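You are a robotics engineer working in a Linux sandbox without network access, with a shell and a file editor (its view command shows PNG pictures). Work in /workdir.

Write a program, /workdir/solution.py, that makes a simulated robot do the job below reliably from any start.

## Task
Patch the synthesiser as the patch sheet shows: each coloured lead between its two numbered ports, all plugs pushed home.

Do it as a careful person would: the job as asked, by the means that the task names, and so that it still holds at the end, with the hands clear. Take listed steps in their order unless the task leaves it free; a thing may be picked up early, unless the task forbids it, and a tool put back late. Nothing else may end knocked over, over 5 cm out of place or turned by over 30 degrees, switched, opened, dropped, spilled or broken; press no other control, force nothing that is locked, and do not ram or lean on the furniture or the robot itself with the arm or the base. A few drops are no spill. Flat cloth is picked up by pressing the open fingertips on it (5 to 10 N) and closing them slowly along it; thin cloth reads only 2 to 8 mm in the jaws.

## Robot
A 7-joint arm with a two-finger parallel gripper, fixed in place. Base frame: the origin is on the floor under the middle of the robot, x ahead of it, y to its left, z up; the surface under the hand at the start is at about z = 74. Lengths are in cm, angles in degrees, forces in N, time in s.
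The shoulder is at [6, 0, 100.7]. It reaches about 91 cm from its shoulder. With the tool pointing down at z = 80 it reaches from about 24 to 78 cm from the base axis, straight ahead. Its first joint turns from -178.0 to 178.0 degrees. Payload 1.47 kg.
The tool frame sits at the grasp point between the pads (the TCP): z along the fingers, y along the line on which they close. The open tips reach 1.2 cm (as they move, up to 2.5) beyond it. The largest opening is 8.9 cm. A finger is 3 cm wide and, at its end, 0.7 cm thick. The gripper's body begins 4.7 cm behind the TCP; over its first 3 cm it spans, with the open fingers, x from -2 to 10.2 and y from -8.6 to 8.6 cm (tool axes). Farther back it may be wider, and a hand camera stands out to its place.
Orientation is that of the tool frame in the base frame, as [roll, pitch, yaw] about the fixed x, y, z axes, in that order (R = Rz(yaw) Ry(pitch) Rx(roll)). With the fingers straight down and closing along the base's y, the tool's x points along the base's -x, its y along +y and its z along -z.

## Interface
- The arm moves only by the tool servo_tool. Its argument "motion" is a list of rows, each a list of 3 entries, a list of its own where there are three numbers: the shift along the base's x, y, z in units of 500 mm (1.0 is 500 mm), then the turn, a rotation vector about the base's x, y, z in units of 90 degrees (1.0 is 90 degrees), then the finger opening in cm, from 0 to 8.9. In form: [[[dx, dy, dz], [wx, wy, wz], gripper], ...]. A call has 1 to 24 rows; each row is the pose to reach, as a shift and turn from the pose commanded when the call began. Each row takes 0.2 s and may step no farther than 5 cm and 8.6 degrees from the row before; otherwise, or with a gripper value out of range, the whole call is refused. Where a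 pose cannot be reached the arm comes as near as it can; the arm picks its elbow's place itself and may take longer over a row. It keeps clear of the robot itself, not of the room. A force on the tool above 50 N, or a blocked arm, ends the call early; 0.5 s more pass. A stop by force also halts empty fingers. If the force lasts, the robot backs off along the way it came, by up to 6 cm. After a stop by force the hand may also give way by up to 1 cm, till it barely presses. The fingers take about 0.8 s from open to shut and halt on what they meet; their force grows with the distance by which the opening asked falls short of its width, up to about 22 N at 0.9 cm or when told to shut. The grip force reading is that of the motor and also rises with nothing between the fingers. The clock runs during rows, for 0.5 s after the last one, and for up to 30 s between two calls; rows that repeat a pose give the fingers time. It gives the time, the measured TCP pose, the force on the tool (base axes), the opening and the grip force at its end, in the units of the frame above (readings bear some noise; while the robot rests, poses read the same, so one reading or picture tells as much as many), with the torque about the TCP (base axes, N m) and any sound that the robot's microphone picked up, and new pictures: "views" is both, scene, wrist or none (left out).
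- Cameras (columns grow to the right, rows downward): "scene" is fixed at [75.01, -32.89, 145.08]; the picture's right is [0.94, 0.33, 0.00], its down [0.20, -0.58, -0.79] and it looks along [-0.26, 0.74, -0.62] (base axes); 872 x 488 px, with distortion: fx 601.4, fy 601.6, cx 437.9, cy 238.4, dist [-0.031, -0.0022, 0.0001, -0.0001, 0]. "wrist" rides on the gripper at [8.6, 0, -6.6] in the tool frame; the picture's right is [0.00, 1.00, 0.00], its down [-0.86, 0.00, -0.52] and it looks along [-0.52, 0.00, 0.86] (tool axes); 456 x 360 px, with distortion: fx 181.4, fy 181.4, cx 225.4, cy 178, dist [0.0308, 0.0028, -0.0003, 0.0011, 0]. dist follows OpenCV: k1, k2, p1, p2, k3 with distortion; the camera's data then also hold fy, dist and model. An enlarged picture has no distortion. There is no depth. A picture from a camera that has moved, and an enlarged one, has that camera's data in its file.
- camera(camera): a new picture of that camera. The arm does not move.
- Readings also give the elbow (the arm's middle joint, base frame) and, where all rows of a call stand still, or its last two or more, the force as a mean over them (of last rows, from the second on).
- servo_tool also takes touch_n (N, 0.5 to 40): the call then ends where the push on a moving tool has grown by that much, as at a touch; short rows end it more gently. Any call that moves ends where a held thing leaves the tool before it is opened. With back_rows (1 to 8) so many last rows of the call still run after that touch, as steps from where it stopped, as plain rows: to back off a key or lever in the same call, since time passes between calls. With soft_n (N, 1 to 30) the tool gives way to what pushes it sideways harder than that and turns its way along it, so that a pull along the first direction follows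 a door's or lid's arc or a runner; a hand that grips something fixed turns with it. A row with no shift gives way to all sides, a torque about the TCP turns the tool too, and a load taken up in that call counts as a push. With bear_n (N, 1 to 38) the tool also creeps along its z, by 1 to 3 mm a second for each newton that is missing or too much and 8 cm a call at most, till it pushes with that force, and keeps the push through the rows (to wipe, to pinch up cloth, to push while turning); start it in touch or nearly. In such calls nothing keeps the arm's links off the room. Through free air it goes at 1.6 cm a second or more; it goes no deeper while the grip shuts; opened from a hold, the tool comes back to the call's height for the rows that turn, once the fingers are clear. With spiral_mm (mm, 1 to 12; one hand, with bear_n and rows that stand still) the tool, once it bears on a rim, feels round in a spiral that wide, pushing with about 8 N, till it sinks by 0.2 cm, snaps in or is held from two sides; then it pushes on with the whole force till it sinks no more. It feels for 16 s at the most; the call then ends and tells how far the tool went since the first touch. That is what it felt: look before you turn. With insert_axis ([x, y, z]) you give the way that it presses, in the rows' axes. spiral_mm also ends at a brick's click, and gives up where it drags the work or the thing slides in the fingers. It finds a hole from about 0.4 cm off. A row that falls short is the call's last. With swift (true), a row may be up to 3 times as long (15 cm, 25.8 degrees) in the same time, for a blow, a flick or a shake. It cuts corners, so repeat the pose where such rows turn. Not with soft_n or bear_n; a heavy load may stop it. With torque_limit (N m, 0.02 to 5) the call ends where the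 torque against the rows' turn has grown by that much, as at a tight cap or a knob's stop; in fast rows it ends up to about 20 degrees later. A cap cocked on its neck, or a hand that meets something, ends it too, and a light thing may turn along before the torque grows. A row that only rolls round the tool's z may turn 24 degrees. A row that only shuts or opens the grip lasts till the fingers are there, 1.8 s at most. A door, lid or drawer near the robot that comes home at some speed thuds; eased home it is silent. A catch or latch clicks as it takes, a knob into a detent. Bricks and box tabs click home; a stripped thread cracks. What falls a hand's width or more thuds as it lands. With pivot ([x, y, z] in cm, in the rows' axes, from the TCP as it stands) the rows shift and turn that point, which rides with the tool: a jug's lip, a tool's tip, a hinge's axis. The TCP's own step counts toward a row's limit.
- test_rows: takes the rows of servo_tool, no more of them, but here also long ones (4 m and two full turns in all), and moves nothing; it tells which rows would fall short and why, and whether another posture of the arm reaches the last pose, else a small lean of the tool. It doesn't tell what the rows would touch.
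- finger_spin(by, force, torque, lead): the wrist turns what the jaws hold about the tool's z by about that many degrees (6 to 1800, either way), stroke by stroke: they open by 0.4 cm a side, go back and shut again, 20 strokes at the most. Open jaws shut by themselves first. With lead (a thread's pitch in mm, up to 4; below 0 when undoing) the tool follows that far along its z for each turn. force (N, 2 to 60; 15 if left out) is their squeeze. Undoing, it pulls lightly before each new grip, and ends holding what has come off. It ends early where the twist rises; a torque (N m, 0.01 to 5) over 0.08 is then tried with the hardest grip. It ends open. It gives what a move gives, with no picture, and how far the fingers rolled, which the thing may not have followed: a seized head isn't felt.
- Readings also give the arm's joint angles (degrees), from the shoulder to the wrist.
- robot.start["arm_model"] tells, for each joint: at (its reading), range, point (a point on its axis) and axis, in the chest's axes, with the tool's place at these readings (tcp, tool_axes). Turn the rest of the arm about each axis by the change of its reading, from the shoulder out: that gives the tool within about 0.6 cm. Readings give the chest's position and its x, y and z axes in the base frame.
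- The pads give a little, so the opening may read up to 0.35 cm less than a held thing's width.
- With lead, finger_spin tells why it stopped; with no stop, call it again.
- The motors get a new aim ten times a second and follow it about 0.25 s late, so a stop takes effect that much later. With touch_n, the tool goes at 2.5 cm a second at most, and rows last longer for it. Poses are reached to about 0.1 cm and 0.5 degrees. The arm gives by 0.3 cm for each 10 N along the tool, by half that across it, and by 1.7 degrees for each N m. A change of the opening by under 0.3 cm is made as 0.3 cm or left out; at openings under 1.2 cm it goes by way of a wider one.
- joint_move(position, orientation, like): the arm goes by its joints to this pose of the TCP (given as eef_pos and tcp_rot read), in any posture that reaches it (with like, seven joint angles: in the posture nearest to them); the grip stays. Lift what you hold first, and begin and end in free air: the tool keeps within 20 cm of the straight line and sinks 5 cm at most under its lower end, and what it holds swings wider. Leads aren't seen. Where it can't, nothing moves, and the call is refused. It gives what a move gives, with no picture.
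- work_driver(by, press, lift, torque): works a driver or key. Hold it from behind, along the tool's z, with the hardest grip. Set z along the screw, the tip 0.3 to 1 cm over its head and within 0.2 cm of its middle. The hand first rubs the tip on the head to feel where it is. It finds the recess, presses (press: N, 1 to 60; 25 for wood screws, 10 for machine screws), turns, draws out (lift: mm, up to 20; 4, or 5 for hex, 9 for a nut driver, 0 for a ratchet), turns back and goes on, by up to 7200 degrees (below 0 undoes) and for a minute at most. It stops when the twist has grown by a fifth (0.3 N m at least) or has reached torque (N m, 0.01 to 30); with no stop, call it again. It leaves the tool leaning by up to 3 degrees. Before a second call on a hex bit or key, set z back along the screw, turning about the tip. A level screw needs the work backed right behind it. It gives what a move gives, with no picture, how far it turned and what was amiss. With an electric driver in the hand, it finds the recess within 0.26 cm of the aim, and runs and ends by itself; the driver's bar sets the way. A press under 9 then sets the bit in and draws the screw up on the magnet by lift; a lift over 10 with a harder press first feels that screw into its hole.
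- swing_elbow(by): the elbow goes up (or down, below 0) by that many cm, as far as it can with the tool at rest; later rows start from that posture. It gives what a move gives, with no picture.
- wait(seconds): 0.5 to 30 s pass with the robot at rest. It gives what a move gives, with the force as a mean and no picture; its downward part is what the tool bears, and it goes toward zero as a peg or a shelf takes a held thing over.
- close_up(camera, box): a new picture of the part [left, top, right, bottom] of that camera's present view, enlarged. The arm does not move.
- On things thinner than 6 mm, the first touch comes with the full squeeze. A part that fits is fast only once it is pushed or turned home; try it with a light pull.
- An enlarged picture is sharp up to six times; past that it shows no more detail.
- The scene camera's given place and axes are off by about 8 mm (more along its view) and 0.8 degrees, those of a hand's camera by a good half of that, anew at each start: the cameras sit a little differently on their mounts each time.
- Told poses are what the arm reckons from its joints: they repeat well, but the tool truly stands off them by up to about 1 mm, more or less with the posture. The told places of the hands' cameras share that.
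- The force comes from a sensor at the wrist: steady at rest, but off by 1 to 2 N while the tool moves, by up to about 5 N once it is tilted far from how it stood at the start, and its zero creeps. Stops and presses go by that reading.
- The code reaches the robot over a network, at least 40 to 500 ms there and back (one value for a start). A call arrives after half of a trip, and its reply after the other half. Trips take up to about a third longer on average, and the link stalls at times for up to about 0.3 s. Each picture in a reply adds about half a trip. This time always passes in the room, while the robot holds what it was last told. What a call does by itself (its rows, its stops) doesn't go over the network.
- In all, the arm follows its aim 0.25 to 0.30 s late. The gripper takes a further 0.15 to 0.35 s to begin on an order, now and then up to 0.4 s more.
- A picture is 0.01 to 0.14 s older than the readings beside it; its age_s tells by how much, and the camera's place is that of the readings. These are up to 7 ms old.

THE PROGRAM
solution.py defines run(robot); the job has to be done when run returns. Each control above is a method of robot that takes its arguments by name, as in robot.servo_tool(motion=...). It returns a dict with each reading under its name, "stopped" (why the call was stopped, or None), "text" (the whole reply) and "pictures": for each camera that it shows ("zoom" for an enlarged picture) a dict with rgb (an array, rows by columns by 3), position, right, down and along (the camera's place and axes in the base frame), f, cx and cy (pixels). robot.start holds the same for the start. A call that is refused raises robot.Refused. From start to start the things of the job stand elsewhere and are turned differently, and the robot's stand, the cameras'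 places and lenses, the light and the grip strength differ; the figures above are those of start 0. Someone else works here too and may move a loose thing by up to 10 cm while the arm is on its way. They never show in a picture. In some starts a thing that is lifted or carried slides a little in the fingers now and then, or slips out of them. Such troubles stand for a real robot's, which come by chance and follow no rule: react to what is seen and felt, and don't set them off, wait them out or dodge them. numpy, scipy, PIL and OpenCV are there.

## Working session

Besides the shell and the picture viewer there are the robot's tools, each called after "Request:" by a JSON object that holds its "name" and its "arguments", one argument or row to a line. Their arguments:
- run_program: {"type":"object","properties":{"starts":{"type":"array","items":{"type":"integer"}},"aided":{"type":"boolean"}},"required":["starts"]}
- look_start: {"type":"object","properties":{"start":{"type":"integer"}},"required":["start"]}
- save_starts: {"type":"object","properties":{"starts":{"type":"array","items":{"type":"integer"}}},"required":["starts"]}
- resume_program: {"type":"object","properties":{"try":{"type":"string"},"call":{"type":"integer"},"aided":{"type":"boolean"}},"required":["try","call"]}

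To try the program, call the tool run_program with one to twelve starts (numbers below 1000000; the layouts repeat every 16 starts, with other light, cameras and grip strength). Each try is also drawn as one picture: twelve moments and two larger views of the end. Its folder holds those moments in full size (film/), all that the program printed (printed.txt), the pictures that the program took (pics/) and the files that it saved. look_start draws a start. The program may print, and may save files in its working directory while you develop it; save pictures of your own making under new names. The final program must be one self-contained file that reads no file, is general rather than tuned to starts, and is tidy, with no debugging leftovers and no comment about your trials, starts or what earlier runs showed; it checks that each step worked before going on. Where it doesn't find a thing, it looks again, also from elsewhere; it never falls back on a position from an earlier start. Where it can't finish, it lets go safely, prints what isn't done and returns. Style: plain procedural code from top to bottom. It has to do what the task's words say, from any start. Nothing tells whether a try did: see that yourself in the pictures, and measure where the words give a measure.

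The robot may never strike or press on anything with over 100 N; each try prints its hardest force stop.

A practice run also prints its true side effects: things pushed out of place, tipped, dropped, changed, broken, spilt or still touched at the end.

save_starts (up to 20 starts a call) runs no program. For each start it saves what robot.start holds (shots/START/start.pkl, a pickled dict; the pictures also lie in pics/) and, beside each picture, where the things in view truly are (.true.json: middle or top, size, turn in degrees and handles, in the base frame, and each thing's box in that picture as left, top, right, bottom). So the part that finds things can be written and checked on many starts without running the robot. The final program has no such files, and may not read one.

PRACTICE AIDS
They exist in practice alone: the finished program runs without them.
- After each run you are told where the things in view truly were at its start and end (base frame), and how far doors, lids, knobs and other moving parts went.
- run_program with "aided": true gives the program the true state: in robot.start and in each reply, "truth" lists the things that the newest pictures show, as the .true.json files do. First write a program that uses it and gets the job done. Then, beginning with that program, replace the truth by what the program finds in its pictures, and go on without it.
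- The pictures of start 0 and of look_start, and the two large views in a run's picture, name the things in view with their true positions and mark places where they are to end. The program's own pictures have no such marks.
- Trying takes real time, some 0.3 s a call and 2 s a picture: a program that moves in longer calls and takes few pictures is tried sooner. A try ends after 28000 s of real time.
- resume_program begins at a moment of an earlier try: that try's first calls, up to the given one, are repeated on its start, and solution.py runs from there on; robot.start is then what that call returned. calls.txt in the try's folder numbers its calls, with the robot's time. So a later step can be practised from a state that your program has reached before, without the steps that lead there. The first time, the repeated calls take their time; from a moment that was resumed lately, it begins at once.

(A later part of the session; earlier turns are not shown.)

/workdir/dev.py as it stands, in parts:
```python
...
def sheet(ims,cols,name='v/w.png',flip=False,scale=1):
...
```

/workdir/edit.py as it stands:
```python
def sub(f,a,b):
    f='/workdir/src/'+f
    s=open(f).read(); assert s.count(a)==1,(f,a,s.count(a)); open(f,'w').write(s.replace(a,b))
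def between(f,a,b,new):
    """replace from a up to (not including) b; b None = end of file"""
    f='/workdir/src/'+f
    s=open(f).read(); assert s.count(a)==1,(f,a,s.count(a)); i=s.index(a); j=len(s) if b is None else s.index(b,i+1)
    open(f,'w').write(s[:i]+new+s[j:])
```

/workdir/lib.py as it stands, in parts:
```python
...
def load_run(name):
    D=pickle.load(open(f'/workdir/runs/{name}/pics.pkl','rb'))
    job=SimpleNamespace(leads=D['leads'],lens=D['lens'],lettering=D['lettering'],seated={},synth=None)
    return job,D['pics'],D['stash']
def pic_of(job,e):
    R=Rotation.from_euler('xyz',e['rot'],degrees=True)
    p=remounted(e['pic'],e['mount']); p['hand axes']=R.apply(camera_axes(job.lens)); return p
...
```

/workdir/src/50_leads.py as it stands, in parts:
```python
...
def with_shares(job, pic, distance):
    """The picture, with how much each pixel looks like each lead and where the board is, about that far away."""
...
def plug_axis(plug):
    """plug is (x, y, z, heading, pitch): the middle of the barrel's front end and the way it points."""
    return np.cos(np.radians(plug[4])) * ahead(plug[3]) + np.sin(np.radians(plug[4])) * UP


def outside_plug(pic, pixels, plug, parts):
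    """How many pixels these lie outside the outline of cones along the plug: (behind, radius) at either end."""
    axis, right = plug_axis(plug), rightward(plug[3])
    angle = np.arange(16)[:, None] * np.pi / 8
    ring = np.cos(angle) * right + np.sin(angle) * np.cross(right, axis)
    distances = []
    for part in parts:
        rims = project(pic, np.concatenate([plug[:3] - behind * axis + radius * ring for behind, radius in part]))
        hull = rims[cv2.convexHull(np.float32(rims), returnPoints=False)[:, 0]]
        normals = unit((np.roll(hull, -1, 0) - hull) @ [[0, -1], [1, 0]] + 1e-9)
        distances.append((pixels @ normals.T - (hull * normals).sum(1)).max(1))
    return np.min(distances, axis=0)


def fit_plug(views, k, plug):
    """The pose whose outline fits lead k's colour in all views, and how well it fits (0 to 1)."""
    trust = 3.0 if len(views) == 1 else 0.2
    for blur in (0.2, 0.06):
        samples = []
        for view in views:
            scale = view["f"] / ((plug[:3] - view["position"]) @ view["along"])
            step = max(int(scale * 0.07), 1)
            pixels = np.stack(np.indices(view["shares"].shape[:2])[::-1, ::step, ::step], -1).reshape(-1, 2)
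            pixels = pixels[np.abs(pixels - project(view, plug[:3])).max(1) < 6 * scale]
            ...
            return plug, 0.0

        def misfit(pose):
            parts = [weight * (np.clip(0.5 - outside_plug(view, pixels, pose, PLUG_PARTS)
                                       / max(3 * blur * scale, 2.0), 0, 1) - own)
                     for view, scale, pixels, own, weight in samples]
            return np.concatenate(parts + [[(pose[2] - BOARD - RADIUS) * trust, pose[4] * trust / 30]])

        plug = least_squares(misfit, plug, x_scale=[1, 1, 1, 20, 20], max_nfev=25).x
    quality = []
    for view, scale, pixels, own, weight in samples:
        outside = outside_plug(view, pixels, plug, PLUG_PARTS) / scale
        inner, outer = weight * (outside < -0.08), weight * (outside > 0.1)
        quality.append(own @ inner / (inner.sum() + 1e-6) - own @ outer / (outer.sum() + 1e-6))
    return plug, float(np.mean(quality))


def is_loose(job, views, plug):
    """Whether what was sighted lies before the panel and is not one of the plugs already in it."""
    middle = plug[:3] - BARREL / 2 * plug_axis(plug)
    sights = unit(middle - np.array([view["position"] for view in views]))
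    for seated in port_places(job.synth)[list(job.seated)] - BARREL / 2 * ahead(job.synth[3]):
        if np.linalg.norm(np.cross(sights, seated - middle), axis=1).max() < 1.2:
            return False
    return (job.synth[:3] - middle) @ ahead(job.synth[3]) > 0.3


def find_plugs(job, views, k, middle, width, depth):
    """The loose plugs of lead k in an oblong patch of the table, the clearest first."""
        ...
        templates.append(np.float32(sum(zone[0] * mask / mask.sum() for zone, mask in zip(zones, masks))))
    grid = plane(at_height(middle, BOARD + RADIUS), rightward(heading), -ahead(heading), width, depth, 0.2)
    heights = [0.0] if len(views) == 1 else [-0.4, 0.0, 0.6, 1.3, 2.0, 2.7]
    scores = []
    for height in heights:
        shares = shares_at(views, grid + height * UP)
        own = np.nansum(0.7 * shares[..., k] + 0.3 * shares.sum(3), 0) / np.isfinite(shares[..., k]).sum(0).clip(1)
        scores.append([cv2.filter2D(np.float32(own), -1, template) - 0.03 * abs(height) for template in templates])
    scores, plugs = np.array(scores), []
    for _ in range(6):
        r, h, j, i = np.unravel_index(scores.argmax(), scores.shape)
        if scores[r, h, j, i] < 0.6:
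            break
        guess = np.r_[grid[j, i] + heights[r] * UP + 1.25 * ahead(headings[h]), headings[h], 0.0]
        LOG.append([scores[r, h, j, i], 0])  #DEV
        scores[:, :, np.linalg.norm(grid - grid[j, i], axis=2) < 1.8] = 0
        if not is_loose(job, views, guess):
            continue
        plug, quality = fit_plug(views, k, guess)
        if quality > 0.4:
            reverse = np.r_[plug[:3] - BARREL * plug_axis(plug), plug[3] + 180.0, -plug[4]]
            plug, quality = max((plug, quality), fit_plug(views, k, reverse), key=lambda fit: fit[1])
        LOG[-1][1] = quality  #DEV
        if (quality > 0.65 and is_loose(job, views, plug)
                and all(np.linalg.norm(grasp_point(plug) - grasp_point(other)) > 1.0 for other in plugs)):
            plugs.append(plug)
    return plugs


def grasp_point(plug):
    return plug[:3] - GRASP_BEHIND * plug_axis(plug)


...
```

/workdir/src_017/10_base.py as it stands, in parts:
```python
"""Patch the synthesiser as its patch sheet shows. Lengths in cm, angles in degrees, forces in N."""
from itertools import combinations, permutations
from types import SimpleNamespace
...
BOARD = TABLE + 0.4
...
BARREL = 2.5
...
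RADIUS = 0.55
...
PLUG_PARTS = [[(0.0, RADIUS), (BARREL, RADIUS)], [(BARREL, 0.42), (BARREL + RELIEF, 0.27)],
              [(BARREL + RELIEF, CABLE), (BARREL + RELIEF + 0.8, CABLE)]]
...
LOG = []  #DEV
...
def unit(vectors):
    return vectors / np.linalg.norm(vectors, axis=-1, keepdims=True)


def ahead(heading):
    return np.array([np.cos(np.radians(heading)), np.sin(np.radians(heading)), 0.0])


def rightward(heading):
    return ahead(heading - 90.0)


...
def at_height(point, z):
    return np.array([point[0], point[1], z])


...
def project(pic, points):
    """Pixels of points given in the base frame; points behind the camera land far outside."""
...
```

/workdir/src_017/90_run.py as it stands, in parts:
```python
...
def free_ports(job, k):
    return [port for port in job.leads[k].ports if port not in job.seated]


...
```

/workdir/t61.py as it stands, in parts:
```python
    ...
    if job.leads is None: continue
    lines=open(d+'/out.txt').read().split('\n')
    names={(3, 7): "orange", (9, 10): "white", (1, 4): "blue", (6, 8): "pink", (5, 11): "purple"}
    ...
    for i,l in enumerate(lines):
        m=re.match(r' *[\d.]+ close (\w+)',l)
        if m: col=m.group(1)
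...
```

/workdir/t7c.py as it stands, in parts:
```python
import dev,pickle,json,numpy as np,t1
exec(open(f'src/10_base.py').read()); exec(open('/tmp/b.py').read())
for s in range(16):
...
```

View /workdir/v/w.png

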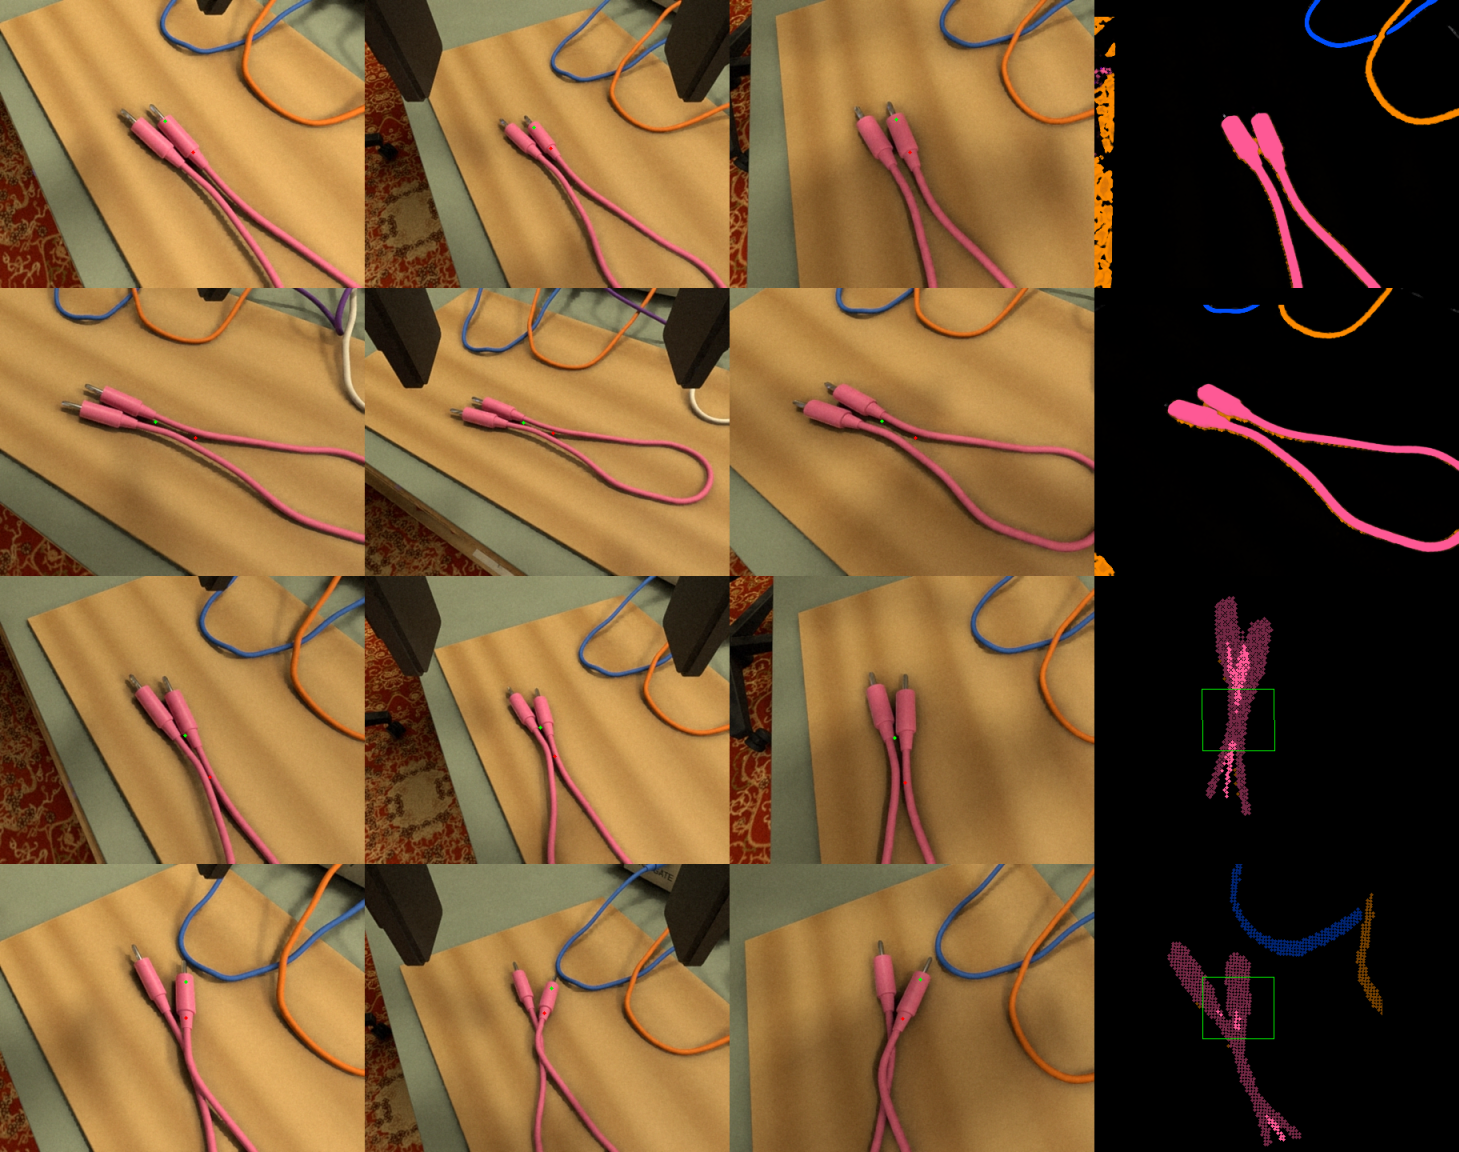

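```bash
cd /workdir && cat > t64.py <<'E'
from lib import *
note=lambda *a:None
def get(run,i,cache={}):
    if run not in cache: cache.clear(); cache[run]=load_run(run)
    job,P,S=cache[run]; e=S[i]; job.synth=e['synth']; job.seated=e['seated']
    pt=grasp_point(e['plug'])
    views=[]
    for j in e['views']:
        p=pic_of(job,P[j]); views.append(with_shares(job,p,np.linalg.norm(pt-p['position'])))
    return job,e,views,P
def outline(im,view,plug,c):
    axis, right = plug_axis(plug), rightward(plug[3]); angle = np.arange(16)[:, None] * np.pi / 8
    ring = np.cos(angle) * right + np.sin(angle) * np.cross(right, axis)
    for part in PLUG_PARTS[:2]:
        rims = project(view, np.concatenate([plug[:3] - b * axis + r * ring for b, r in part]))
        cv2.polylines(im,[np.int32(cv2.convexHull(np.float32(rims))*16)],True,c,1,cv2.LINE_AA,4)
def crop(view,im,pt,h=90):
    u,v=project(view,pt).astype(int); im=np.pad(im,((h,h),(h,h),(0,0))); u=np.clip(u,0,455); v=np.clip(v,0,359)
    return cv2.resize(im[v:v+2*h,u:u+2*h][::-1,::-1],None,fx=1.4,fy=1.4)
if __name__=='__main__':
    ims=[]; _fit=fit_plug
    for i in (32,34,28,18):
        job,e,views,P=get('017_start170',i); rec=[]
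        def fit_plug(v,k,g):
            r=_fit(v,k,g); rec.append((g,*r)); print(i,g,r[0],'%.2f'%r[1]); return r
        import lib; lib.fit_plug=fit_plug
        find_plugs.__globals__['fit_plug']=fit_plug
        find_plugs(job,views,e['k'],grasp_point(e['plug']),14.,14.)
        for which in (0,1):
            for v in views:
                im=v['rgb'].copy()
                for r,c in zip(rec[:4:2],((0,255,0),(0,255,255))): outline(im,v,r[which],c)
                ims.append(crop(v,im,grasp_point(rec[0][0])))
    dev.sheet(ims,6)
E
python3 t64.py
```

```text
32 [50.43 37.86 74.95 62.06  0.  ] [50.23 37.35 75.09 60.13 -0.08] 0.55
32 [ 48.99  35.18  75.09 240.13   0.08] [ 48.77  34.13  75.12 248.64  -4.47] 0.40
32 [51.42 35.99 74.95 50.06  0.  ] [51.06 35.8  75.01 50.86  0.36] 0.61
32 [ 49.48  33.86  75.   230.86  -0.36] [ 48.44  33.51  75.28 219.88   0.07] 0.36
32 [ 48.77  32.67  74.95 254.06   0.  ] [ 48.5   33.32  75.2  250.71  -7.58] 0.30
32 [47.4  30.02 74.95 50.06  0.  ] [ 47.41  30.96  73.86  67.13 -11.78] 0.51
32 [ 46.45  28.7   74.37 247.13  11.78] [ 46.67  29.44  74.16 244.21   4.91] 0.42
32 [ 46.64  30.43  74.95 230.06   0.  ] [ 46.66  31.18  75.11 225.91   1.33] 0.35
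32 [45.52 31.28 74.95 62.06  0.  ] [47.78 32.18 75.32 37.25  3.91] 0.59
32 [ 45.79  30.67  75.15 217.25  -3.91] [ 46.67  31.2   75.12 225.37   1.72] 0.34
34 [51.26 35.76 74.95 50.01  0.  ] [51.11 35.83 74.99 50.8  -0.67] 0.46
34 [ 49.53  33.89  75.02 230.8    0.67] [ 48.3   33.6   75.56 219.36   2.37] 0.39
34 [ 48.5   35.35  74.95 230.01   0.  ] [ 48.62  34.06  75.47 248.56  -2.78] 0.63
34 [ 49.54  36.39  75.59 428.56   2.78] [ 49.41  36.57  75.84 437.41   8.42] 0.37
34 [ 47.56  33.76  75.55 206.01   0.  ] [ 48.26  33.39  75.36 222.1   -3.33] 0.44
34 [ 50.11  35.07  75.51 402.1    3.33] [ 49.55  35.72  76.55 414.69  17.44] 0.33
34 [ 40.78  26.87  74.95 218.01   0.  ] [ 40.41  25.78  74.28 227.75  -8.05] 0.49
34 [ 42.08  27.62  74.63 407.75   8.05] [ 42.47  28.13  73.9  414.68  -8.26] 0.53
34 [ 45.13  24.42  74.55 254.01   0.  ] [ 45.58  24.34  73.09 262.67 -26.22] 0.50
34 [ 45.87  26.56  74.2  442.67  26.22] [ 45.24  25.39  74.43 457.55  42.3 ] 0.37
34 [ 49.67  36.73  74.55 230.01   0.  ] [ 48.64  34.61  75.74 241.84   9.53] 0.64
34 [ 49.81  36.79  75.33 421.84  -9.53] [ 49.59  36.81  75.55 438.     5.07] 0.39
28 [ 50.31  36.53  74.95 242.03   0.  ] [ 49.77  36.6   74.95 238.01 -11.29] 0.41
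28 [ 51.07  38.68  75.44 418.01  11.29] [ 51.35  38.29  76.   402.45  19.8 ] 0.37
28 [52.6  40.64 74.95 50.03  0.  ] [51.98 40.06 75.15 62.31  3.15] 0.42
28 [ 50.82  37.85  75.01 242.31  -3.15] [ 50.09  37.07  75.08 237.61  -5.94] 0.40
28 [ 47.38  35.33  74.95 206.03   0.  ] [ 47.47  35.2   74.85 214.07  -9.7 ] 0.54
28 [ 49.52  36.58  75.28 394.07   9.7 ] [ 50.21  36.91  75.01 386.29  -2.38] 0.65
28 [53.97 38.57 74.55 26.03  0.  ] [52.76 38.35 75.17 30.04 10.9 ] 0.48
28 [ 50.64  37.12  74.7  210.04 -10.9 ] [ 49.61  36.77  75.02 206.44  -6.43] 0.50
28 [ 41.63  33.6   74.95 194.03   0.  ] [ 42.65  33.88  73.38 195.18  25.64] 0.57
28 [ 44.82  34.47  72.3  375.18 -25.64] [ 43.33  34.03  73.89 377.68 -71.69] 0.36
28 [ 46.18  33.84  74.95 218.03   0.  ] [ 46.81  34.78  74.98 212.47  -2.59] 0.52
28 [ 48.92  36.12  75.1  392.47   2.59] [ 49.48  36.32  75.05 382.68  -1.29] 0.65
18 [ 62.93  32.89  74.95 -21.99   0.  ] [ 62.63  33.15  75.06 -19.64   1.13] 0.76
18 [ 60.27  33.99  75.01 160.36  -1.13] [ 59.65  34.28  74.97 158.43  -2.32] 0.50
18 [ 62.44  34.67  74.95 -21.99   0.  ] [ 63.06  34.46  75.05 -20.83   1.08] 0.77
18 [ 60.72  35.35  75.   159.17  -1.08] [ 60.27  35.48  75.06 160.78   2.46] 0.68
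18 [ 64.27  34.16  74.55 -21.99   0.  ] [ 63.09  34.45  75.04 -20.84   1.06] 0.77
18 [ 60.75  35.34  74.99 159.16  -1.06] [ 60.27  35.48  75.06 160.78   2.46] 0.68
18 [ 52.69  36.75  74.95 158.01   0.  ] [ 52.13  36.53  74.3  164.03  -7.39] 0.64
18 [ 54.52  35.85  74.62 344.03   7.39] [ 54.66  36.41  73.04 323.74  45.02] 0.58
18 [ 56.36  37.18  74.95 158.01   0.  ] [ 56.53  37.55  74.04 149.83 -15.52] 0.48
18 [ 58.61  36.34  74.71 329.83  15.52] [ 58.67  36.3   73.94 331.05 -16.41] 0.55
18 [ 58.45  34.56  74.95 158.01   0.  ] [ 59.59  34.29  74.91 158.52  -3.96] 0.69
18 [ 61.92  33.38  75.09 338.52   3.96] [ 62.63  33.14  75.06 340.36   1.09] 0.74
```

View /workdir/v/w.png

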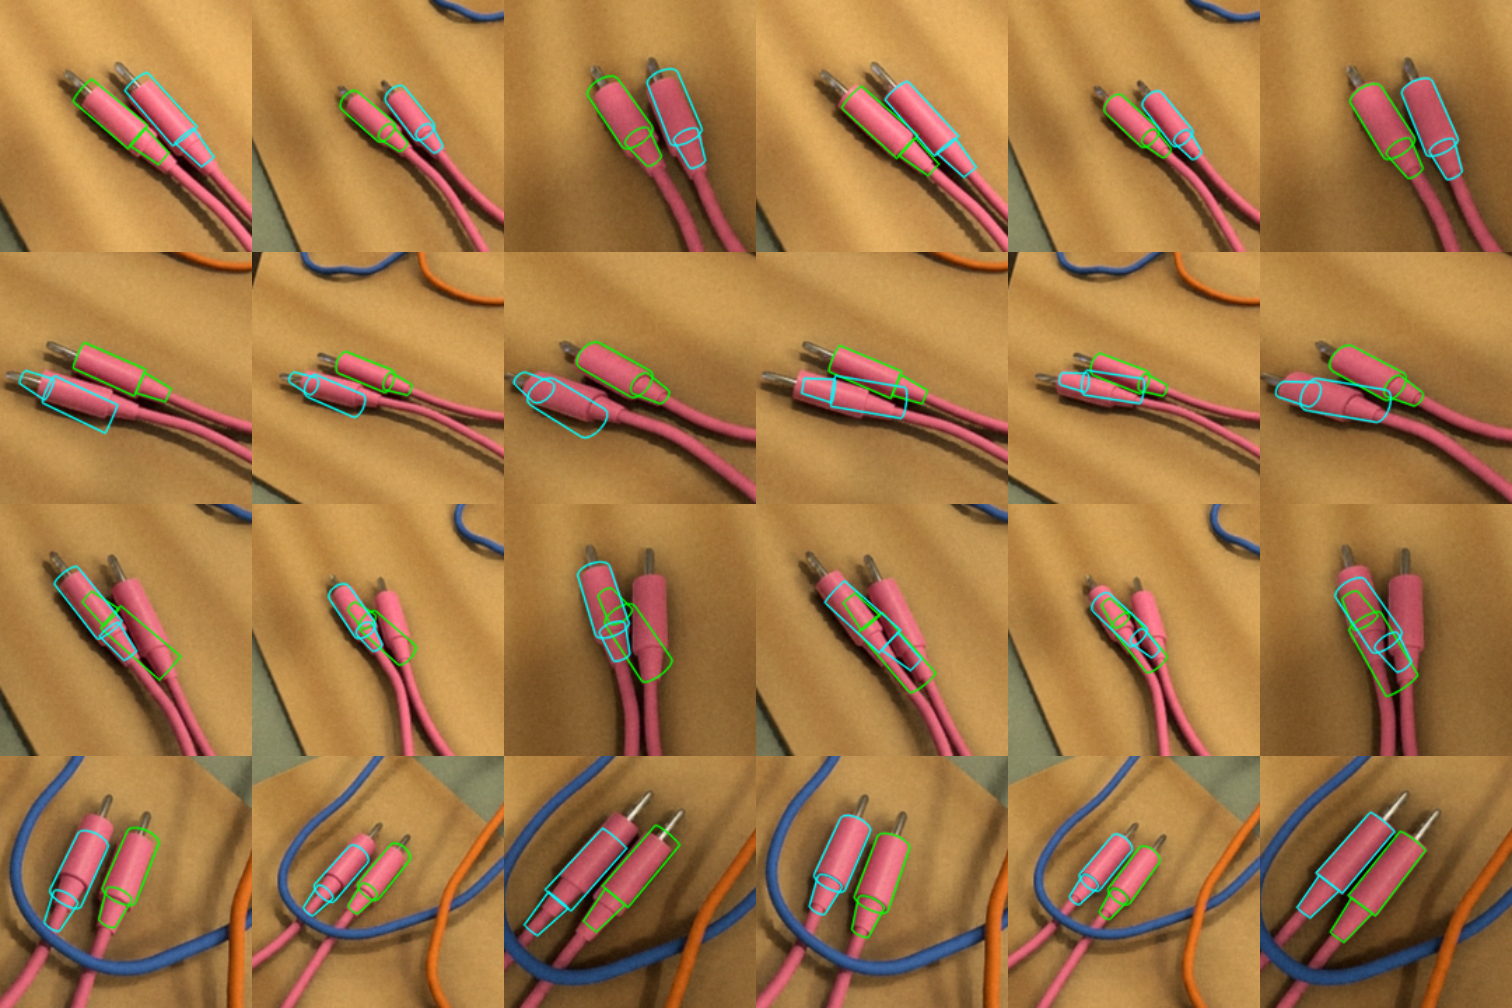

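```bash
cd /workdir && cat > /tmp/e.py <<'E'
from edit import *
between('50_leads.py','def outside_plug(pic','def fit_plug(','''def outside_plug(pic, pixels, plugs, parts):
    """How many pixels these lie outside the outline of cones along the plugs: (behind, radius) at either end."""
    angle, distances = np.arange(16)[:, None] * np.pi / 8, []
    for plug, part in product(plugs.reshape(-1, 5), parts):
        axis, right = plug_axis(plug), rightward(plug[3])
        ring = np.cos(angle) * right + np.sin(angle) * np.cross(right, axis)
        rims = project(pic, np.concatenate([plug[:3] - behind * axis + radius * ring for behind, radius in part]))
        hull = rims[cv2.convexHull(np.float32(rims), returnPoints=False)[:, 0]]
        normals = unit((np.roll(hull, -1, 0) - hull) @ [[0, -1], [1, 0]] + 1e-9)
        distances.append((pixels @ normals.T - (hull * normals).sum(1)).max(1))
    return np.min(distances, axis=0)


''')
sub('10_base.py','import combinations, permutations','import combinations, permutations, product')
sub('50_leads.py','''    """The pose whose outline fits lead k's colour in all views, and how well it fits (0 to 1)."""''','''    """The pose, or two in a row, whose outline fits lead k's colour in all views, and how well it fits (0 to 1)."""''')
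sub('50_leads.py','''[[(pose[2] - BOARD - RADIUS) * trust, pose[4] * trust / 30]])''','''[(pose[2::5] - BOARD - RADIUS) * trust, pose[4::5] * trust / 30])''')
sub('50_leads.py','''x_scale=[1, 1, 1, 20, 20], max_nfev''','''x_scale=[1, 1, 1, 20, 20] * (len(plug) // 5), max_nfev''')
E
PYTHONPATH=. python3 /tmp/e.py; cat > t65.py <<'E'
from t64 import *
def fit_twins(views,k,guesses):
    fits=[]
    for guess,turn,aside in product(guesses,(0.,180.),(-0.7,0.,0.7)):
        middle=at_height(guess[:3]-BARREL/2*ahead(guess[3]),BOARD+RADIUS)+aside*rightward(guess[3])
        h=guess[3]+turn
        g=np.concatenate([np.r_[middle+BARREL/2*ahead(h)+s*rightward(h),h,0.] for s in (-0.7,0.7)])
        t=time.time(); fits.append(fit_plug(views,k,g)); print('  ',turn,aside,fits[-1][0],'%.2f'%fits[-1][1],'%.1fs'%(time.time()-t))
    return max(fits,key=lambda f:f[1])
ims=[]; _fit=fit_plug
for i in (32,34,28,18,33):
    job,e,views,P=get('017_start170',i if i!=33 else 32); rec=[]
    if i==33: views=[with_shares(job,pic_of(job,P[170]),29.)]
    def fp(v,k,g):
        r=_fit(v,k,g)
        if g[4]==0: rec.append((g,*r))
        return r
    find_plugs.__globals__['fit_plug']=fp
    find_plugs(job,views,e['k'],grasp_point(e['plug']),14.,14.)
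    print(i,[round(r[2],2) for r in rec])
    pair,q=fit_twins(views,e['k'],[r[0] for r in rec[:2]])
    for v in views:
        im=v['rgb'].copy()
        for r,c in zip(pair.reshape(2,5),((0,255,0),(0,255,255))): outline(im,v,r,c)
        ims.append(crop(v,im,grasp_point(rec[0][0])))
dev.sheet(ims,6)
E
python3 t65.py
```

```text
32 [0.55, 0.61, 0.3, 0.51, 0.35, 0.59]
   0.0 -0.7 [ 51.72  37.28  72.43  49.87 -10.6   49.98  36.68  75.84  61.37  -9.27] 0.73 8.0s
   0.0 0.0 [50.27 37.4  75.05 59.92 -0.08 51.06 35.79 75.03 50.92  0.61] 0.99 6.8s
   0.0 0.7 [50.27 37.41 75.05 59.92 -0.08 51.06 35.79 75.02 50.9   0.56] 0.99 5.3s
   180.0 -0.7 [ 48.71  34.31  75.13 246.39   4.44  49.61  33.56  75.44 252.87   9.59] 0.76 7.9s
   180.0 0.0 [ 49.87  33.71  75.15 261.63   0.13  48.64  33.89  75.05 250.18   0.62] 0.75 9.3s
   180.0 0.7 [ 49.12  33.55  75.02 228.14   0.3   48.76  34.6   74.96 242.61  -3.24] 0.90 8.4s
   0.0 -0.7 [50.25 37.36 75.07 59.93  0.17 51.07 35.8  75.02 50.82  0.43] 0.98 5.8s
   0.0 0.0 [50.24 37.36 75.08 59.95  0.27 51.07 35.8  75.02 50.78  0.39] 0.98 6.7s
   0.0 0.7 [ 51.06  35.79  75.01  50.86   0.5   51.23  36.87  72.9   55.   -11.26] 0.90 5.5s
   180.0 -0.7 [ 49.07  33.44  74.95 229.3   -1.29  48.72  34.47  74.9  243.57  -5.89] 0.86 6.8s
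   180.0 0.0 [ 49.02  33.38  74.91 229.02  -2.8   48.72  34.45  74.83 243.81  -8.13] 0.86 7.4s
   180.0 0.7 [ 49.29  34.03  73.93 253.83 -13.    48.45  33.51  75.52 218.93   5.47] 0.63 5.3s
34 [0.46, 0.63, 0.44, 0.49, 0.5, 0.64]
   0.0 -0.7 [50.23 37.36 75.15 60.5   1.13 51.11 35.8  75.02 50.42 -0.44] 0.97 5.6s
   0.0 0.0 [50.22 37.35 75.16 60.64  1.43 51.1  35.8  75.04 50.77  0.32] 0.96 7.1s
   0.0 0.7 [50.   36.89 75.06 59.82 -1.46 51.13 35.81 75.02 50.27 -0.45] 0.96 6.8s
   180.0 -0.7 [ 48.91  33.29  74.89 228.91  -6.14  48.72  34.45  74.93 243.76  -6.62] 0.84 5.4s
   180.0 0.0 [ 48.93  33.25  74.81 230.18  -8.93  48.69  34.39  74.93 244.47  -7.93] 0.83 6.9s
   180.0 0.7 [ 48.21  33.05  75.03 217.45  -0.4   48.45  34.8   75.05 205.76   7.94] 0.72 7.1s
   0.0 -0.7 [ 49.06  33.39  74.89 229.78  -5.67  48.7   34.46  74.99 243.81  -6.44] 0.87 5.7s
   0.0 0.0 [ 49.88  33.63  75.05 262.74  -2.75  48.54  33.58  75.16 251.34   0.68] 0.74 6.5s
   0.0 0.7 [ 48.4   33.9   75.82 246.47  -0.26  50.12  37.21  74.82 169.75  49.55] 0.71 6.0s
   180.0 -0.7 [ 50.26  37.38  75.11 420.2    0.41  51.11  35.81  75.04 410.85   0.39] 0.98 5.2s
   180.0 0.0 [ 50.3   37.41  75.08 420.    -0.03  51.12  35.8   75.01 409.36  -1.91] 0.98 5.8s
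   180.0 0.7 [ 49.3   38.21  74.8  405.3    2.63  50.27  37.4   75.12 420.39   0.45] 0.69 5.9s
28 [0.41, 0.42, 0.54, 0.48, 0.57, 0.52]
   0.0 -0.7 [ 50.34  36.89  74.98 210.79  -1.18  49.66  36.63  74.89 237.22  -9.07] 0.75 7.7s
   0.0 0.0 [ 51.01  36.69  75.08 247.39  -2.44  49.54  36.41  75.   239.75  -2.43] 0.68 7.2s
   0.0 0.7 [ 50.94  36.65  75.13 246.15  -0.47  49.47  36.34  74.99 239.41  -2.72] 0.67 7.8s
   180.0 -0.7 [ 51.91  39.73  75.1  408.01   1.03  52.85  38.44  75.05 393.25   0.91] 0.96 7.8s
   180.0 0.0 [ 51.83  39.62  75.06 407.71  -0.23  52.85  38.43  75.05 393.3    0.86] 0.96 7.5s
   180.0 0.7 [ 51.74  39.52  75.11 407.77   0.84  52.82  38.42  75.07 393.32   1.45] 0.91 8.6s
   0.0 -0.7 [52.8  38.46 74.97 35.11 -4.26 52.22 40.18 75.04 52.1  -1.38] 0.77 6.2s
   0.0 0.0 [52.44 40.34 75.06 48.11  0.54 52.87 38.46 75.04 33.34  1.05] 0.99 4.0s
   0.0 0.7 [52.44 40.34 75.06 48.11  0.56 52.87 38.46 75.03 33.34  0.95] 0.99 3.1s
   180.0 -0.7 [ 50.19  37.58  74.82 232.57  -8.37  50.71  36.86  75.47 221.78  21.18] 0.87 7.2s
   180.0 0.0 [ 51.25  36.84  75.08 249.76  -1.49  50.01  37.05  75.   239.18  -1.04] 0.75 7.4s
   180.0 0.7 [ 50.31  36.87  75.03 210.49   1.25  50.39  37.92  74.95 230.66  -3.21] 0.90 6.4s
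18 [0.76, 0.77, 0.77, 0.64, 0.48, 0.69]
   0.0 -0.7 [ 63.08  34.46  75.04 -20.83   1.02  62.64  33.15  75.03 -19.48   0.52] 1.00 4.1s
   0.0 0.0 [ 63.07  34.46  75.04 -20.85   1.03  62.64  33.15  75.03 -19.47   0.49] 1.00 5.7s
   0.0 0.7 [ 62.59  33.15  75.12 -19.8    2.36  63.67  34.02  72.79  38.12 -34.72] 0.77 7.5s
   180.0 -0.7 [ 59.79  34.18  75.06 160.09   1.75  60.24  35.49  75.05 160.78   1.69] 0.88 7.3s
   180.0 0.0 [ 59.71  34.2   75.06 160.02   1.56  60.29  35.47  75.03 160.91   1.41] 0.88 7.9s
   180.0 0.7 [ 63.59  32.57  71.46 200.27  63.    59.65  34.45  75.76 155.38  10.08] 0.47 5.6s
   0.0 -0.7 [ 63.16  36.38  71.28   3.14 -45.15  63.08  34.46  75.04 -20.75   1.15] 0.74 5.9s
   0.0 0.0 [ 63.06  34.46  75.04 -20.81   1.    62.63  33.15  75.05 -19.62   1.07] 0.99 5.7s
   0.0 0.7 [ 63.06  34.46  75.04 -20.8    0.99  62.62  33.15  75.06 -19.65   1.17] 0.99 5.4s
   180.0 -0.7 [ 60.19  35.58  74.99 158.25   0.02  62.87  36.34  72.15 182.23  46.61] 0.66 5.8s
   180.0 0.0 [ 59.63  34.28  74.92 158.67  -4.05  60.04  35.66  74.81 157.54  -6.7 ] 0.87 7.5s
   180.0 0.7 [ 59.66  34.26  74.95 158.74  -2.74  60.16  35.56  74.95 159.21  -2.31] 0.88 4.6s
33 [0.97, 0.69, 0.52, 0.63]
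   0.0 -0.7 [    50.18  -6655.13     74.95 -12125.76     -0.       51.13     35.86     74.95     50.53     -0.36] 0.00 0.2s
   0.0 0.0 [50.9  35.63 74.95 50.52 -0.02 51.16 35.86 74.95 51.13 -0.06] 0.98 0.5s
   0.0 0.7 [51.12 35.82 74.96 50.41 -0.44 52.92 35.11 74.93 42.9   0.99] 0.54 0.8s
   180.0 -0.7 [ 49.05  33.4   74.95 229.02   0.08  48.57  35.08  74.95 230.06   0.  ] 0.82 0.4s
   180.0 0.0 [ 48.96  33.24  74.95 229.25   0.03  49.67  33.82  74.95 256.04  -0.04] 0.89 0.5s
   180.0 0.7 [ 51.61  33.77  74.93 235.04   0.21  49.05  33.41  74.95 229.15   0.07] 0.46 0.8s
   0.0 -0.7 [ 50.11  31.72  74.93 235.24  -0.17  48.81  33.19  74.96 228.35   0.04] 0.42 0.7s
   0.0 0.0 [ 49.14  33.45  74.95 229.52   0.18  47.53  31.87  74.95 232.59  -0.05] 0.91 0.6s
   0.0 0.7 [ 48.81  33.18  74.96 228.4    0.04  47.46  33.42  74.95 230.06   0.  ] 0.70 0.4s
   180.0 -0.7 [ 50.61  35.23  74.96 410.32  -0.2   51.84  33.56  74.93 405.61   0.98] 0.48 0.8s
   180.0 0.0 [ 49.12  34.62  74.95 423.7   -0.01  50.93  35.6   74.95 410.45  -0.09] 0.96 0.6s
   180.0 0.7 [    49.18   -566.58     74.95 488866.57     -0.       50.62     35.23     74.95    410.29     -0.39] 0.79 0.5s
```

View /workdir/v/w.png

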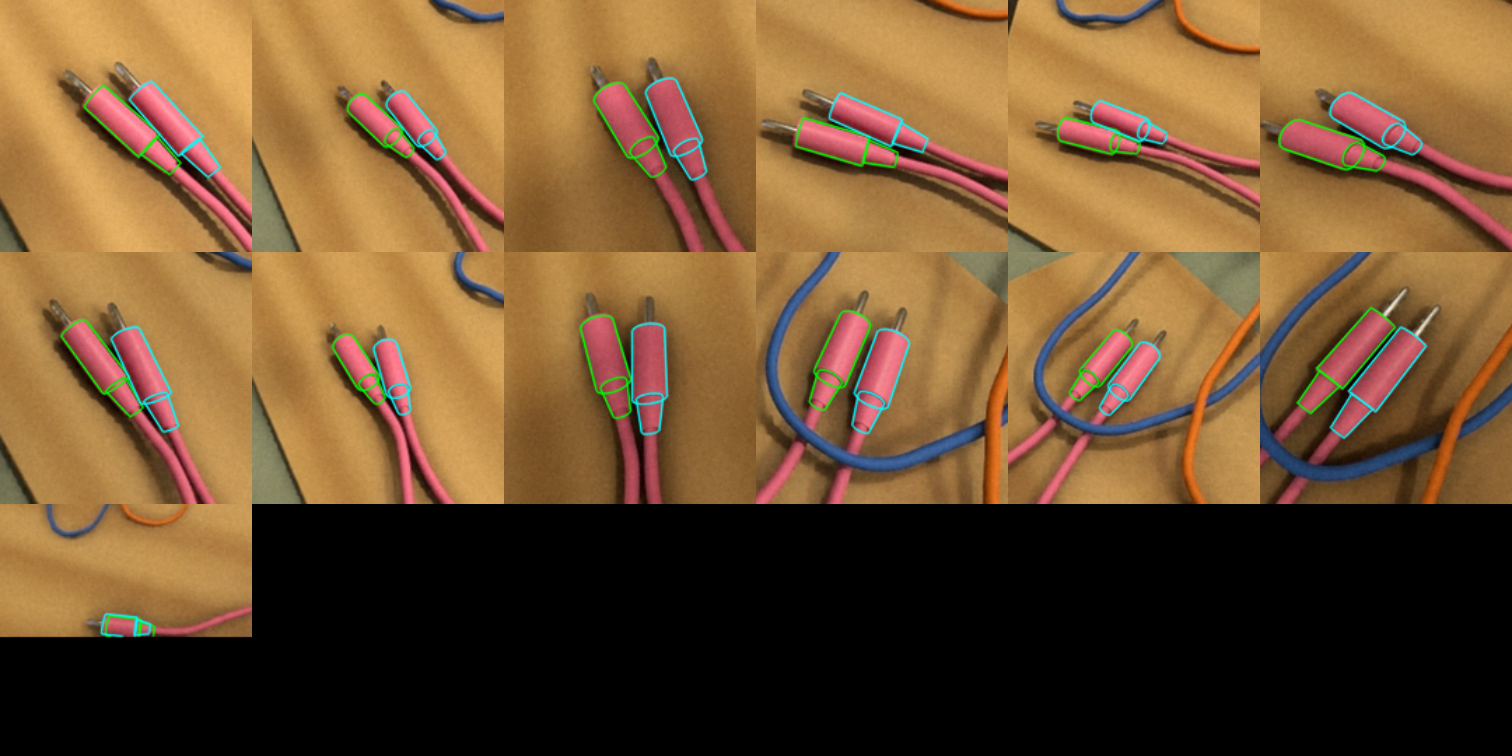

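```bash
cd /workdir && cat > /tmp/e.py <<'E'
from edit import *
sub('50_leads.py','''def is_loose(job, views, plug):''','''def fit_twins(views, k, guesses):
    """Two plugs of lead k that lie side by side near one of these guesses; none if no such pair fits well."""
    twins, best = [], 0.93
    for guess, turned, aside in product(guesses, (0, 1), (-0.7, 0.0, 0.7)):
        nose, heading = at_height(guess, BOARD + RADIUS) - turned * BARREL * ahead(guess[3]), guess[3] + 180.0 * turned
        pair = [np.r_[nose + (aside + half) * rightward(heading), heading, 0.0] for half in (-0.7, 0.7)]
        pair, quality = fit_plug(views, k, np.concatenate(pair))
        if quality > best and 1.0 < np.linalg.norm(grasp_point(pair[:5]) - grasp_point(pair[5:])) < 2.5:
            twins, best = [pair[:5], pair[5:]], quality
    return twins


def is_loose(job, views, plug):''')
sub('50_leads.py','''    scores, plugs = np.array(scores), []
''','''    scores, guesses, plugs, clearest = np.array(scores), [], [], 0.0
''')
sub('50_leads.py','''        plug, quality = fit_plug(views, k, guess)
        if quality > 0.4:''','''        guesses.append(guess)
        plug, quality = fit_plug(views, k, guess)
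        if quality > 0.4:''')
sub('50_leads.py','''        LOG[-1][1] = quality  #DEV
''','''        LOG[-1][1] = quality  #DEV
        clearest = max(clearest, quality)
''')
sub('50_leads.py','''            plugs.append(plug)
    return plugs
''','''            plugs.append(plug)
    if clearest < 0.85 and len(free_ports(job, k)) == 2:
        note(job, "twins", clearest)  #DEV
        return fit_twins(views, k, guesses[:2]) or plugs
    return plugs
''')
E
PYTHONPATH=. python3 /tmp/e.py; cat > t66.py <<'E'
from t64 import *
import os,re
# all close looks at a lead with two free ends whose best quality was under 0.9
todo=[]
for d in sorted(glob.glob('/workdir/runs/01[3-7]_start*')):
    L=open(d+'/out.txt').read().split('\n')
    for i,l in enumerate(L):
        if re.match(r' *[\d.]+ close ',l):
            q=[float(x) for x in re.findall(r'\[[\d.]+ ([\d.]+)\]',l.split('|')[0])]
            m=re.match(r' *[\d.]+ +stash (\d+)',L[i+1])
            if m and max(q+[0])<0.87: todo.append((os.path.basename(d),int(m.group(1)),max(q+[0])))
print(len(todo)); ims=[]
for run,i,q in todo:
    try: job,e,views,P=get(run,i)
    except Exception as x: print(run,i,x); continue
    if len(free_ports(job,e['k']))<2 or len(views)<2: continue
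    t=time.time(); pl=find_plugs(job,views,e['k'],grasp_point(e['plug']),14.,14.)
    print(run,i,q,len(pl),'%.0fs'%(time.time()-t),flush=True)
    v=views[-1]; im=v['rgb'].copy()
    for r,c in zip(pl,((0,255,0),(0,255,255),(255,255,0))): outline(im,v,r,c)
    im=crop(v,im,grasp_point(e['plug'])); cv2.putText(im,'%s %d'%(run[:3]+run[9:],i),(2,14),0,0.5,(255,255,0),1); ims.append(im)
dev.sheet(ims,6)
E
timeout 570 python3 t66.py
```

```text
34
    twins 0.72
013_start30 10 0.7 2 83s
    twins 0.75
013_start30 11 0.73 2 75s
    twins 0.72
013_start30 13 0.72 2 102s
    twins 0.74
013_start30 15 0.7 2 89s
    twins 0.74
013_start30 17 0.69 2 88s
    twins 0.75
013_start30 19 0.69 2 88s
```

```bash
cd /workdir && sed -i 's/^for run,i,q in todo:/for run,i,q in [t for t in todo if t[0]!="013_start30" or t[1] in (10,19)]:/' t66.py && OMP_NUM_THREADS=1 OPENBLAS_NUM_THREADS=1 python3 t66.py
```

```text
34
    twins 0.72
013_start30 10 0.7 2 70s
    twins 0.75
013_start30 19 0.69 2 70s
017_start170 9 0.85 2 13s
    twins 0.81
017_start170 17 0.81 2 69s
    twins 0.77
017_start170 18 0.78 2 72s
    twins 0.65
017_start170 28 0.68 2 72s
    twins 0.61
017_start170 32 0.61 2 68s
    twins 0.64
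017_start170 34 0.64 2 64s
Still running in the background as job /tmp/bash_jobs.1000/f68dac224368 (pid 9645).
```

```bash
tail -8 /tmp/bash_jobs.1000/f68dac224368/stdout; cat /tmp/bash_jobs.1000/f68dac224368/stderr
```

```text
    twins 0.64
017_start170 34 0.64 2 64s
    twins 0.60
017_start170 36 0.6 2 76s
    twins 0.53
017_start170 38 0.53 2 71s
    twins 0.61
017_start170 40 0.61 2 65s
```

View /workdir/v/w.png

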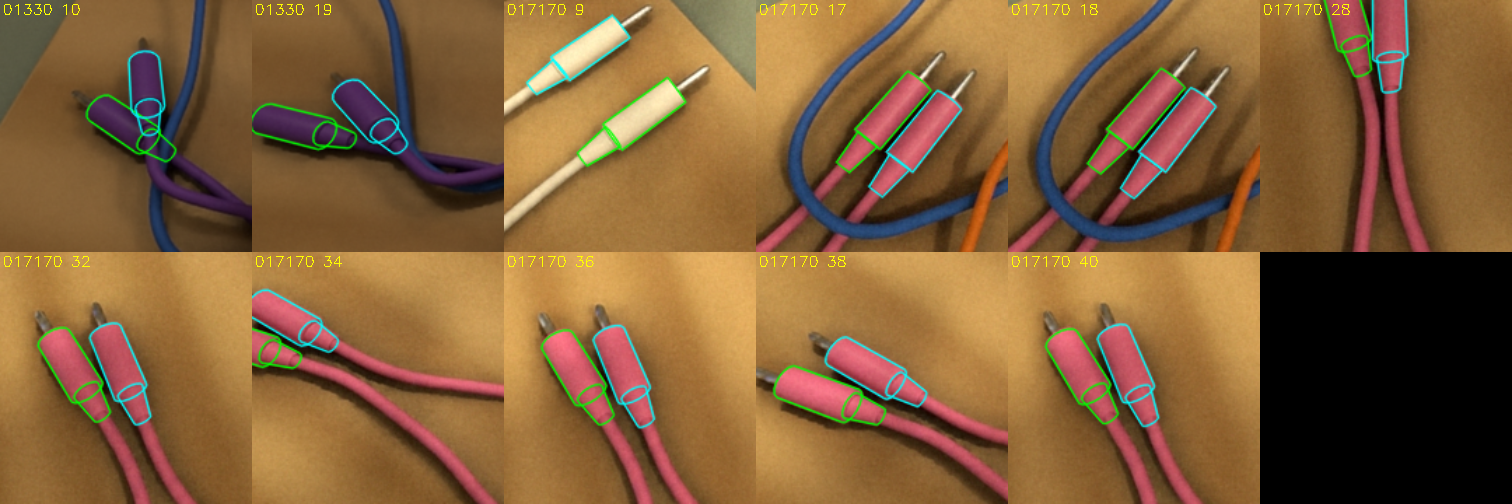

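```bash
cd /workdir && cat > t67.py <<'E'
import glob,re,os,numpy as np
np.set_printoptions(suppress=True,linewidth=200,precision=2)
for d in sorted(glob.glob('runs/01[5-9]_start*')+glob.glob('runs/02*_start*')):
    if not os.path.exists(d+'/out.txt'): continue
    T=open(d+'/out.txt').read()
    tr=[float(x) for x in re.findall(r' track \[.*?\] (\S+)',T)]
    seat=np.array([[float(a),float(b)] for a,b in re.findall(r' seat \d+ (\S+) (\S+)',T)]).reshape(-1,2)
    ring=len(re.findall(r'refit None',T))
    sheet=re.findall(r' sheet (.*)',T)
    q=[max([float(x) for x in re.findall(r'\[[\d.]+ ([\d.]+)\]',l.split('|')[0])]+[0]) for l in re.findall(r' close .*',T)]
    order=re.findall(r" order .*?(\{.*\})",T)
    miss=sum(o.count(': 0')+o.count(': 1') for o in order)
    if not tr or not len(seat): print(d); continue
    print(d[5:],'track %.2f'%min(tr),'seatcol %.2f'%seat[:,0].min(),'gap',np.sort(seat[:,1])[::-1][:3],'noring',ring,'sheets',len(sheet),sheet[-1].count('): '),'q %.2f med %.2f'%(min(q),np.median(q)),'miss',miss,'spiral',T.count(' spiral '))
E
python3 t67.py
```

```text
015_start26 track 0.95 seatcol 0.98 gap [0.2 0.  0. ] noring 0 sheets 1 1 q 0.89 med 1.00 miss 0 spiral 0
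015_start30 track 0.94 seatcol 0.96 gap [0. 0. 0.] noring 0 sheets 1 1 q 0.88 med 0.98 miss 3 spiral 0
015_start42 track 0.96 seatcol 0.97 gap [0.08 0.08 0.02] noring 0 sheets 1 1 q 0.93 med 1.00 miss 0 spiral 0
015_start46 track 0.93 seatcol 0.97 gap [0.22 0.   0.  ] noring 0 sheets 1 1 q 0.88 med 0.99 miss 2 spiral 1
016_start160 track 0.93 seatcol 0.96 gap [0. 0. 0.] noring 0 sheets 1 1 q 0.94 med 0.99 miss 0 spiral 0
runs/016_start161
016_start162 track 0.94 seatcol 0.96 gap [0.06 0.05 0.01] noring 0 sheets 1 1 q 0.88 med 0.99 miss 0 spiral 0
016_start163 track 0.94 seatcol 0.97 gap [0.03 0.01 0.  ] noring 0 sheets 1 1 q 0.90 med 0.99 miss 0 spiral 0
016_start164 track 0.94 seatcol 0.95 gap [0.01 0.   0.  ] noring 0 sheets 1 1 q 0.97 med 1.00 miss 0 spiral 0
016_start165 track 0.94 seatcol 0.97 gap [0.04 0.01 0.01] noring 0 sheets 1 1 q 0.79 med 0.99 miss 0 spiral 1
016_start166 track 0.93 seatcol 0.97 gap [0.28 0.24 0.21] noring 0 sheets 1 1 q 0.87 med 0.99 miss 1 spiral 1
016_start167 track 0.91 seatcol 0.95 gap [0.02 0.01 0.01] noring 0 sheets 1 1 q 0.81 med 0.99 miss 0 spiral 0
016_start168 track 0.94 seatcol 0.97 gap [0.05 0.03 0.  ] noring 0 sheets 1 1 q 0.89 med 0.99 miss 0 spiral 1
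016_start169 track 0.95 seatcol 0.94 gap [0.05 0.   0.  ] noring 0 sheets 1 1 q 0.82 med 0.99 miss 0 spiral 0
016_start171 track 0.94 seatcol 0.98 gap [0.17 0.01 0.01] noring 0 sheets 1 1 q 0.92 med 0.99 miss 0 spiral 1
016_start175 track 0.93 seatcol 0.91 gap [0. 0. 0.] noring 0 sheets 1 1 q 0.94 med 0.98 miss 2 spiral 0
017_start161 track 0.91 seatcol 0.97 gap [0. 0. 0.] noring 0 sheets 1 1 q 0.96 med 0.99 miss 0 spiral 0
017_start170 track 0.94 seatcol 0.53 gap [0.02 0.01 0.  ] noring 0 sheets 1 1 q 0.53 med 0.98 miss 12 spiral 1
017_start172 track 0.92 seatcol 0.97 gap [0.04 0.01 0.  ] noring 0 sheets 1 1 q 0.98 med 1.00 miss 0 spiral 1
017_start173 track 0.93 seatcol 0.97 gap [0. 0. 0.] noring 0 sheets 1 1 q 0.86 med 0.99 miss 0 spiral 0
017_start174 track 0.93 seatcol 0.97 gap [0.07 0.07 0.04] noring 0 sheets 1 1 q 0.93 med 0.98 miss 2 spiral 0
```

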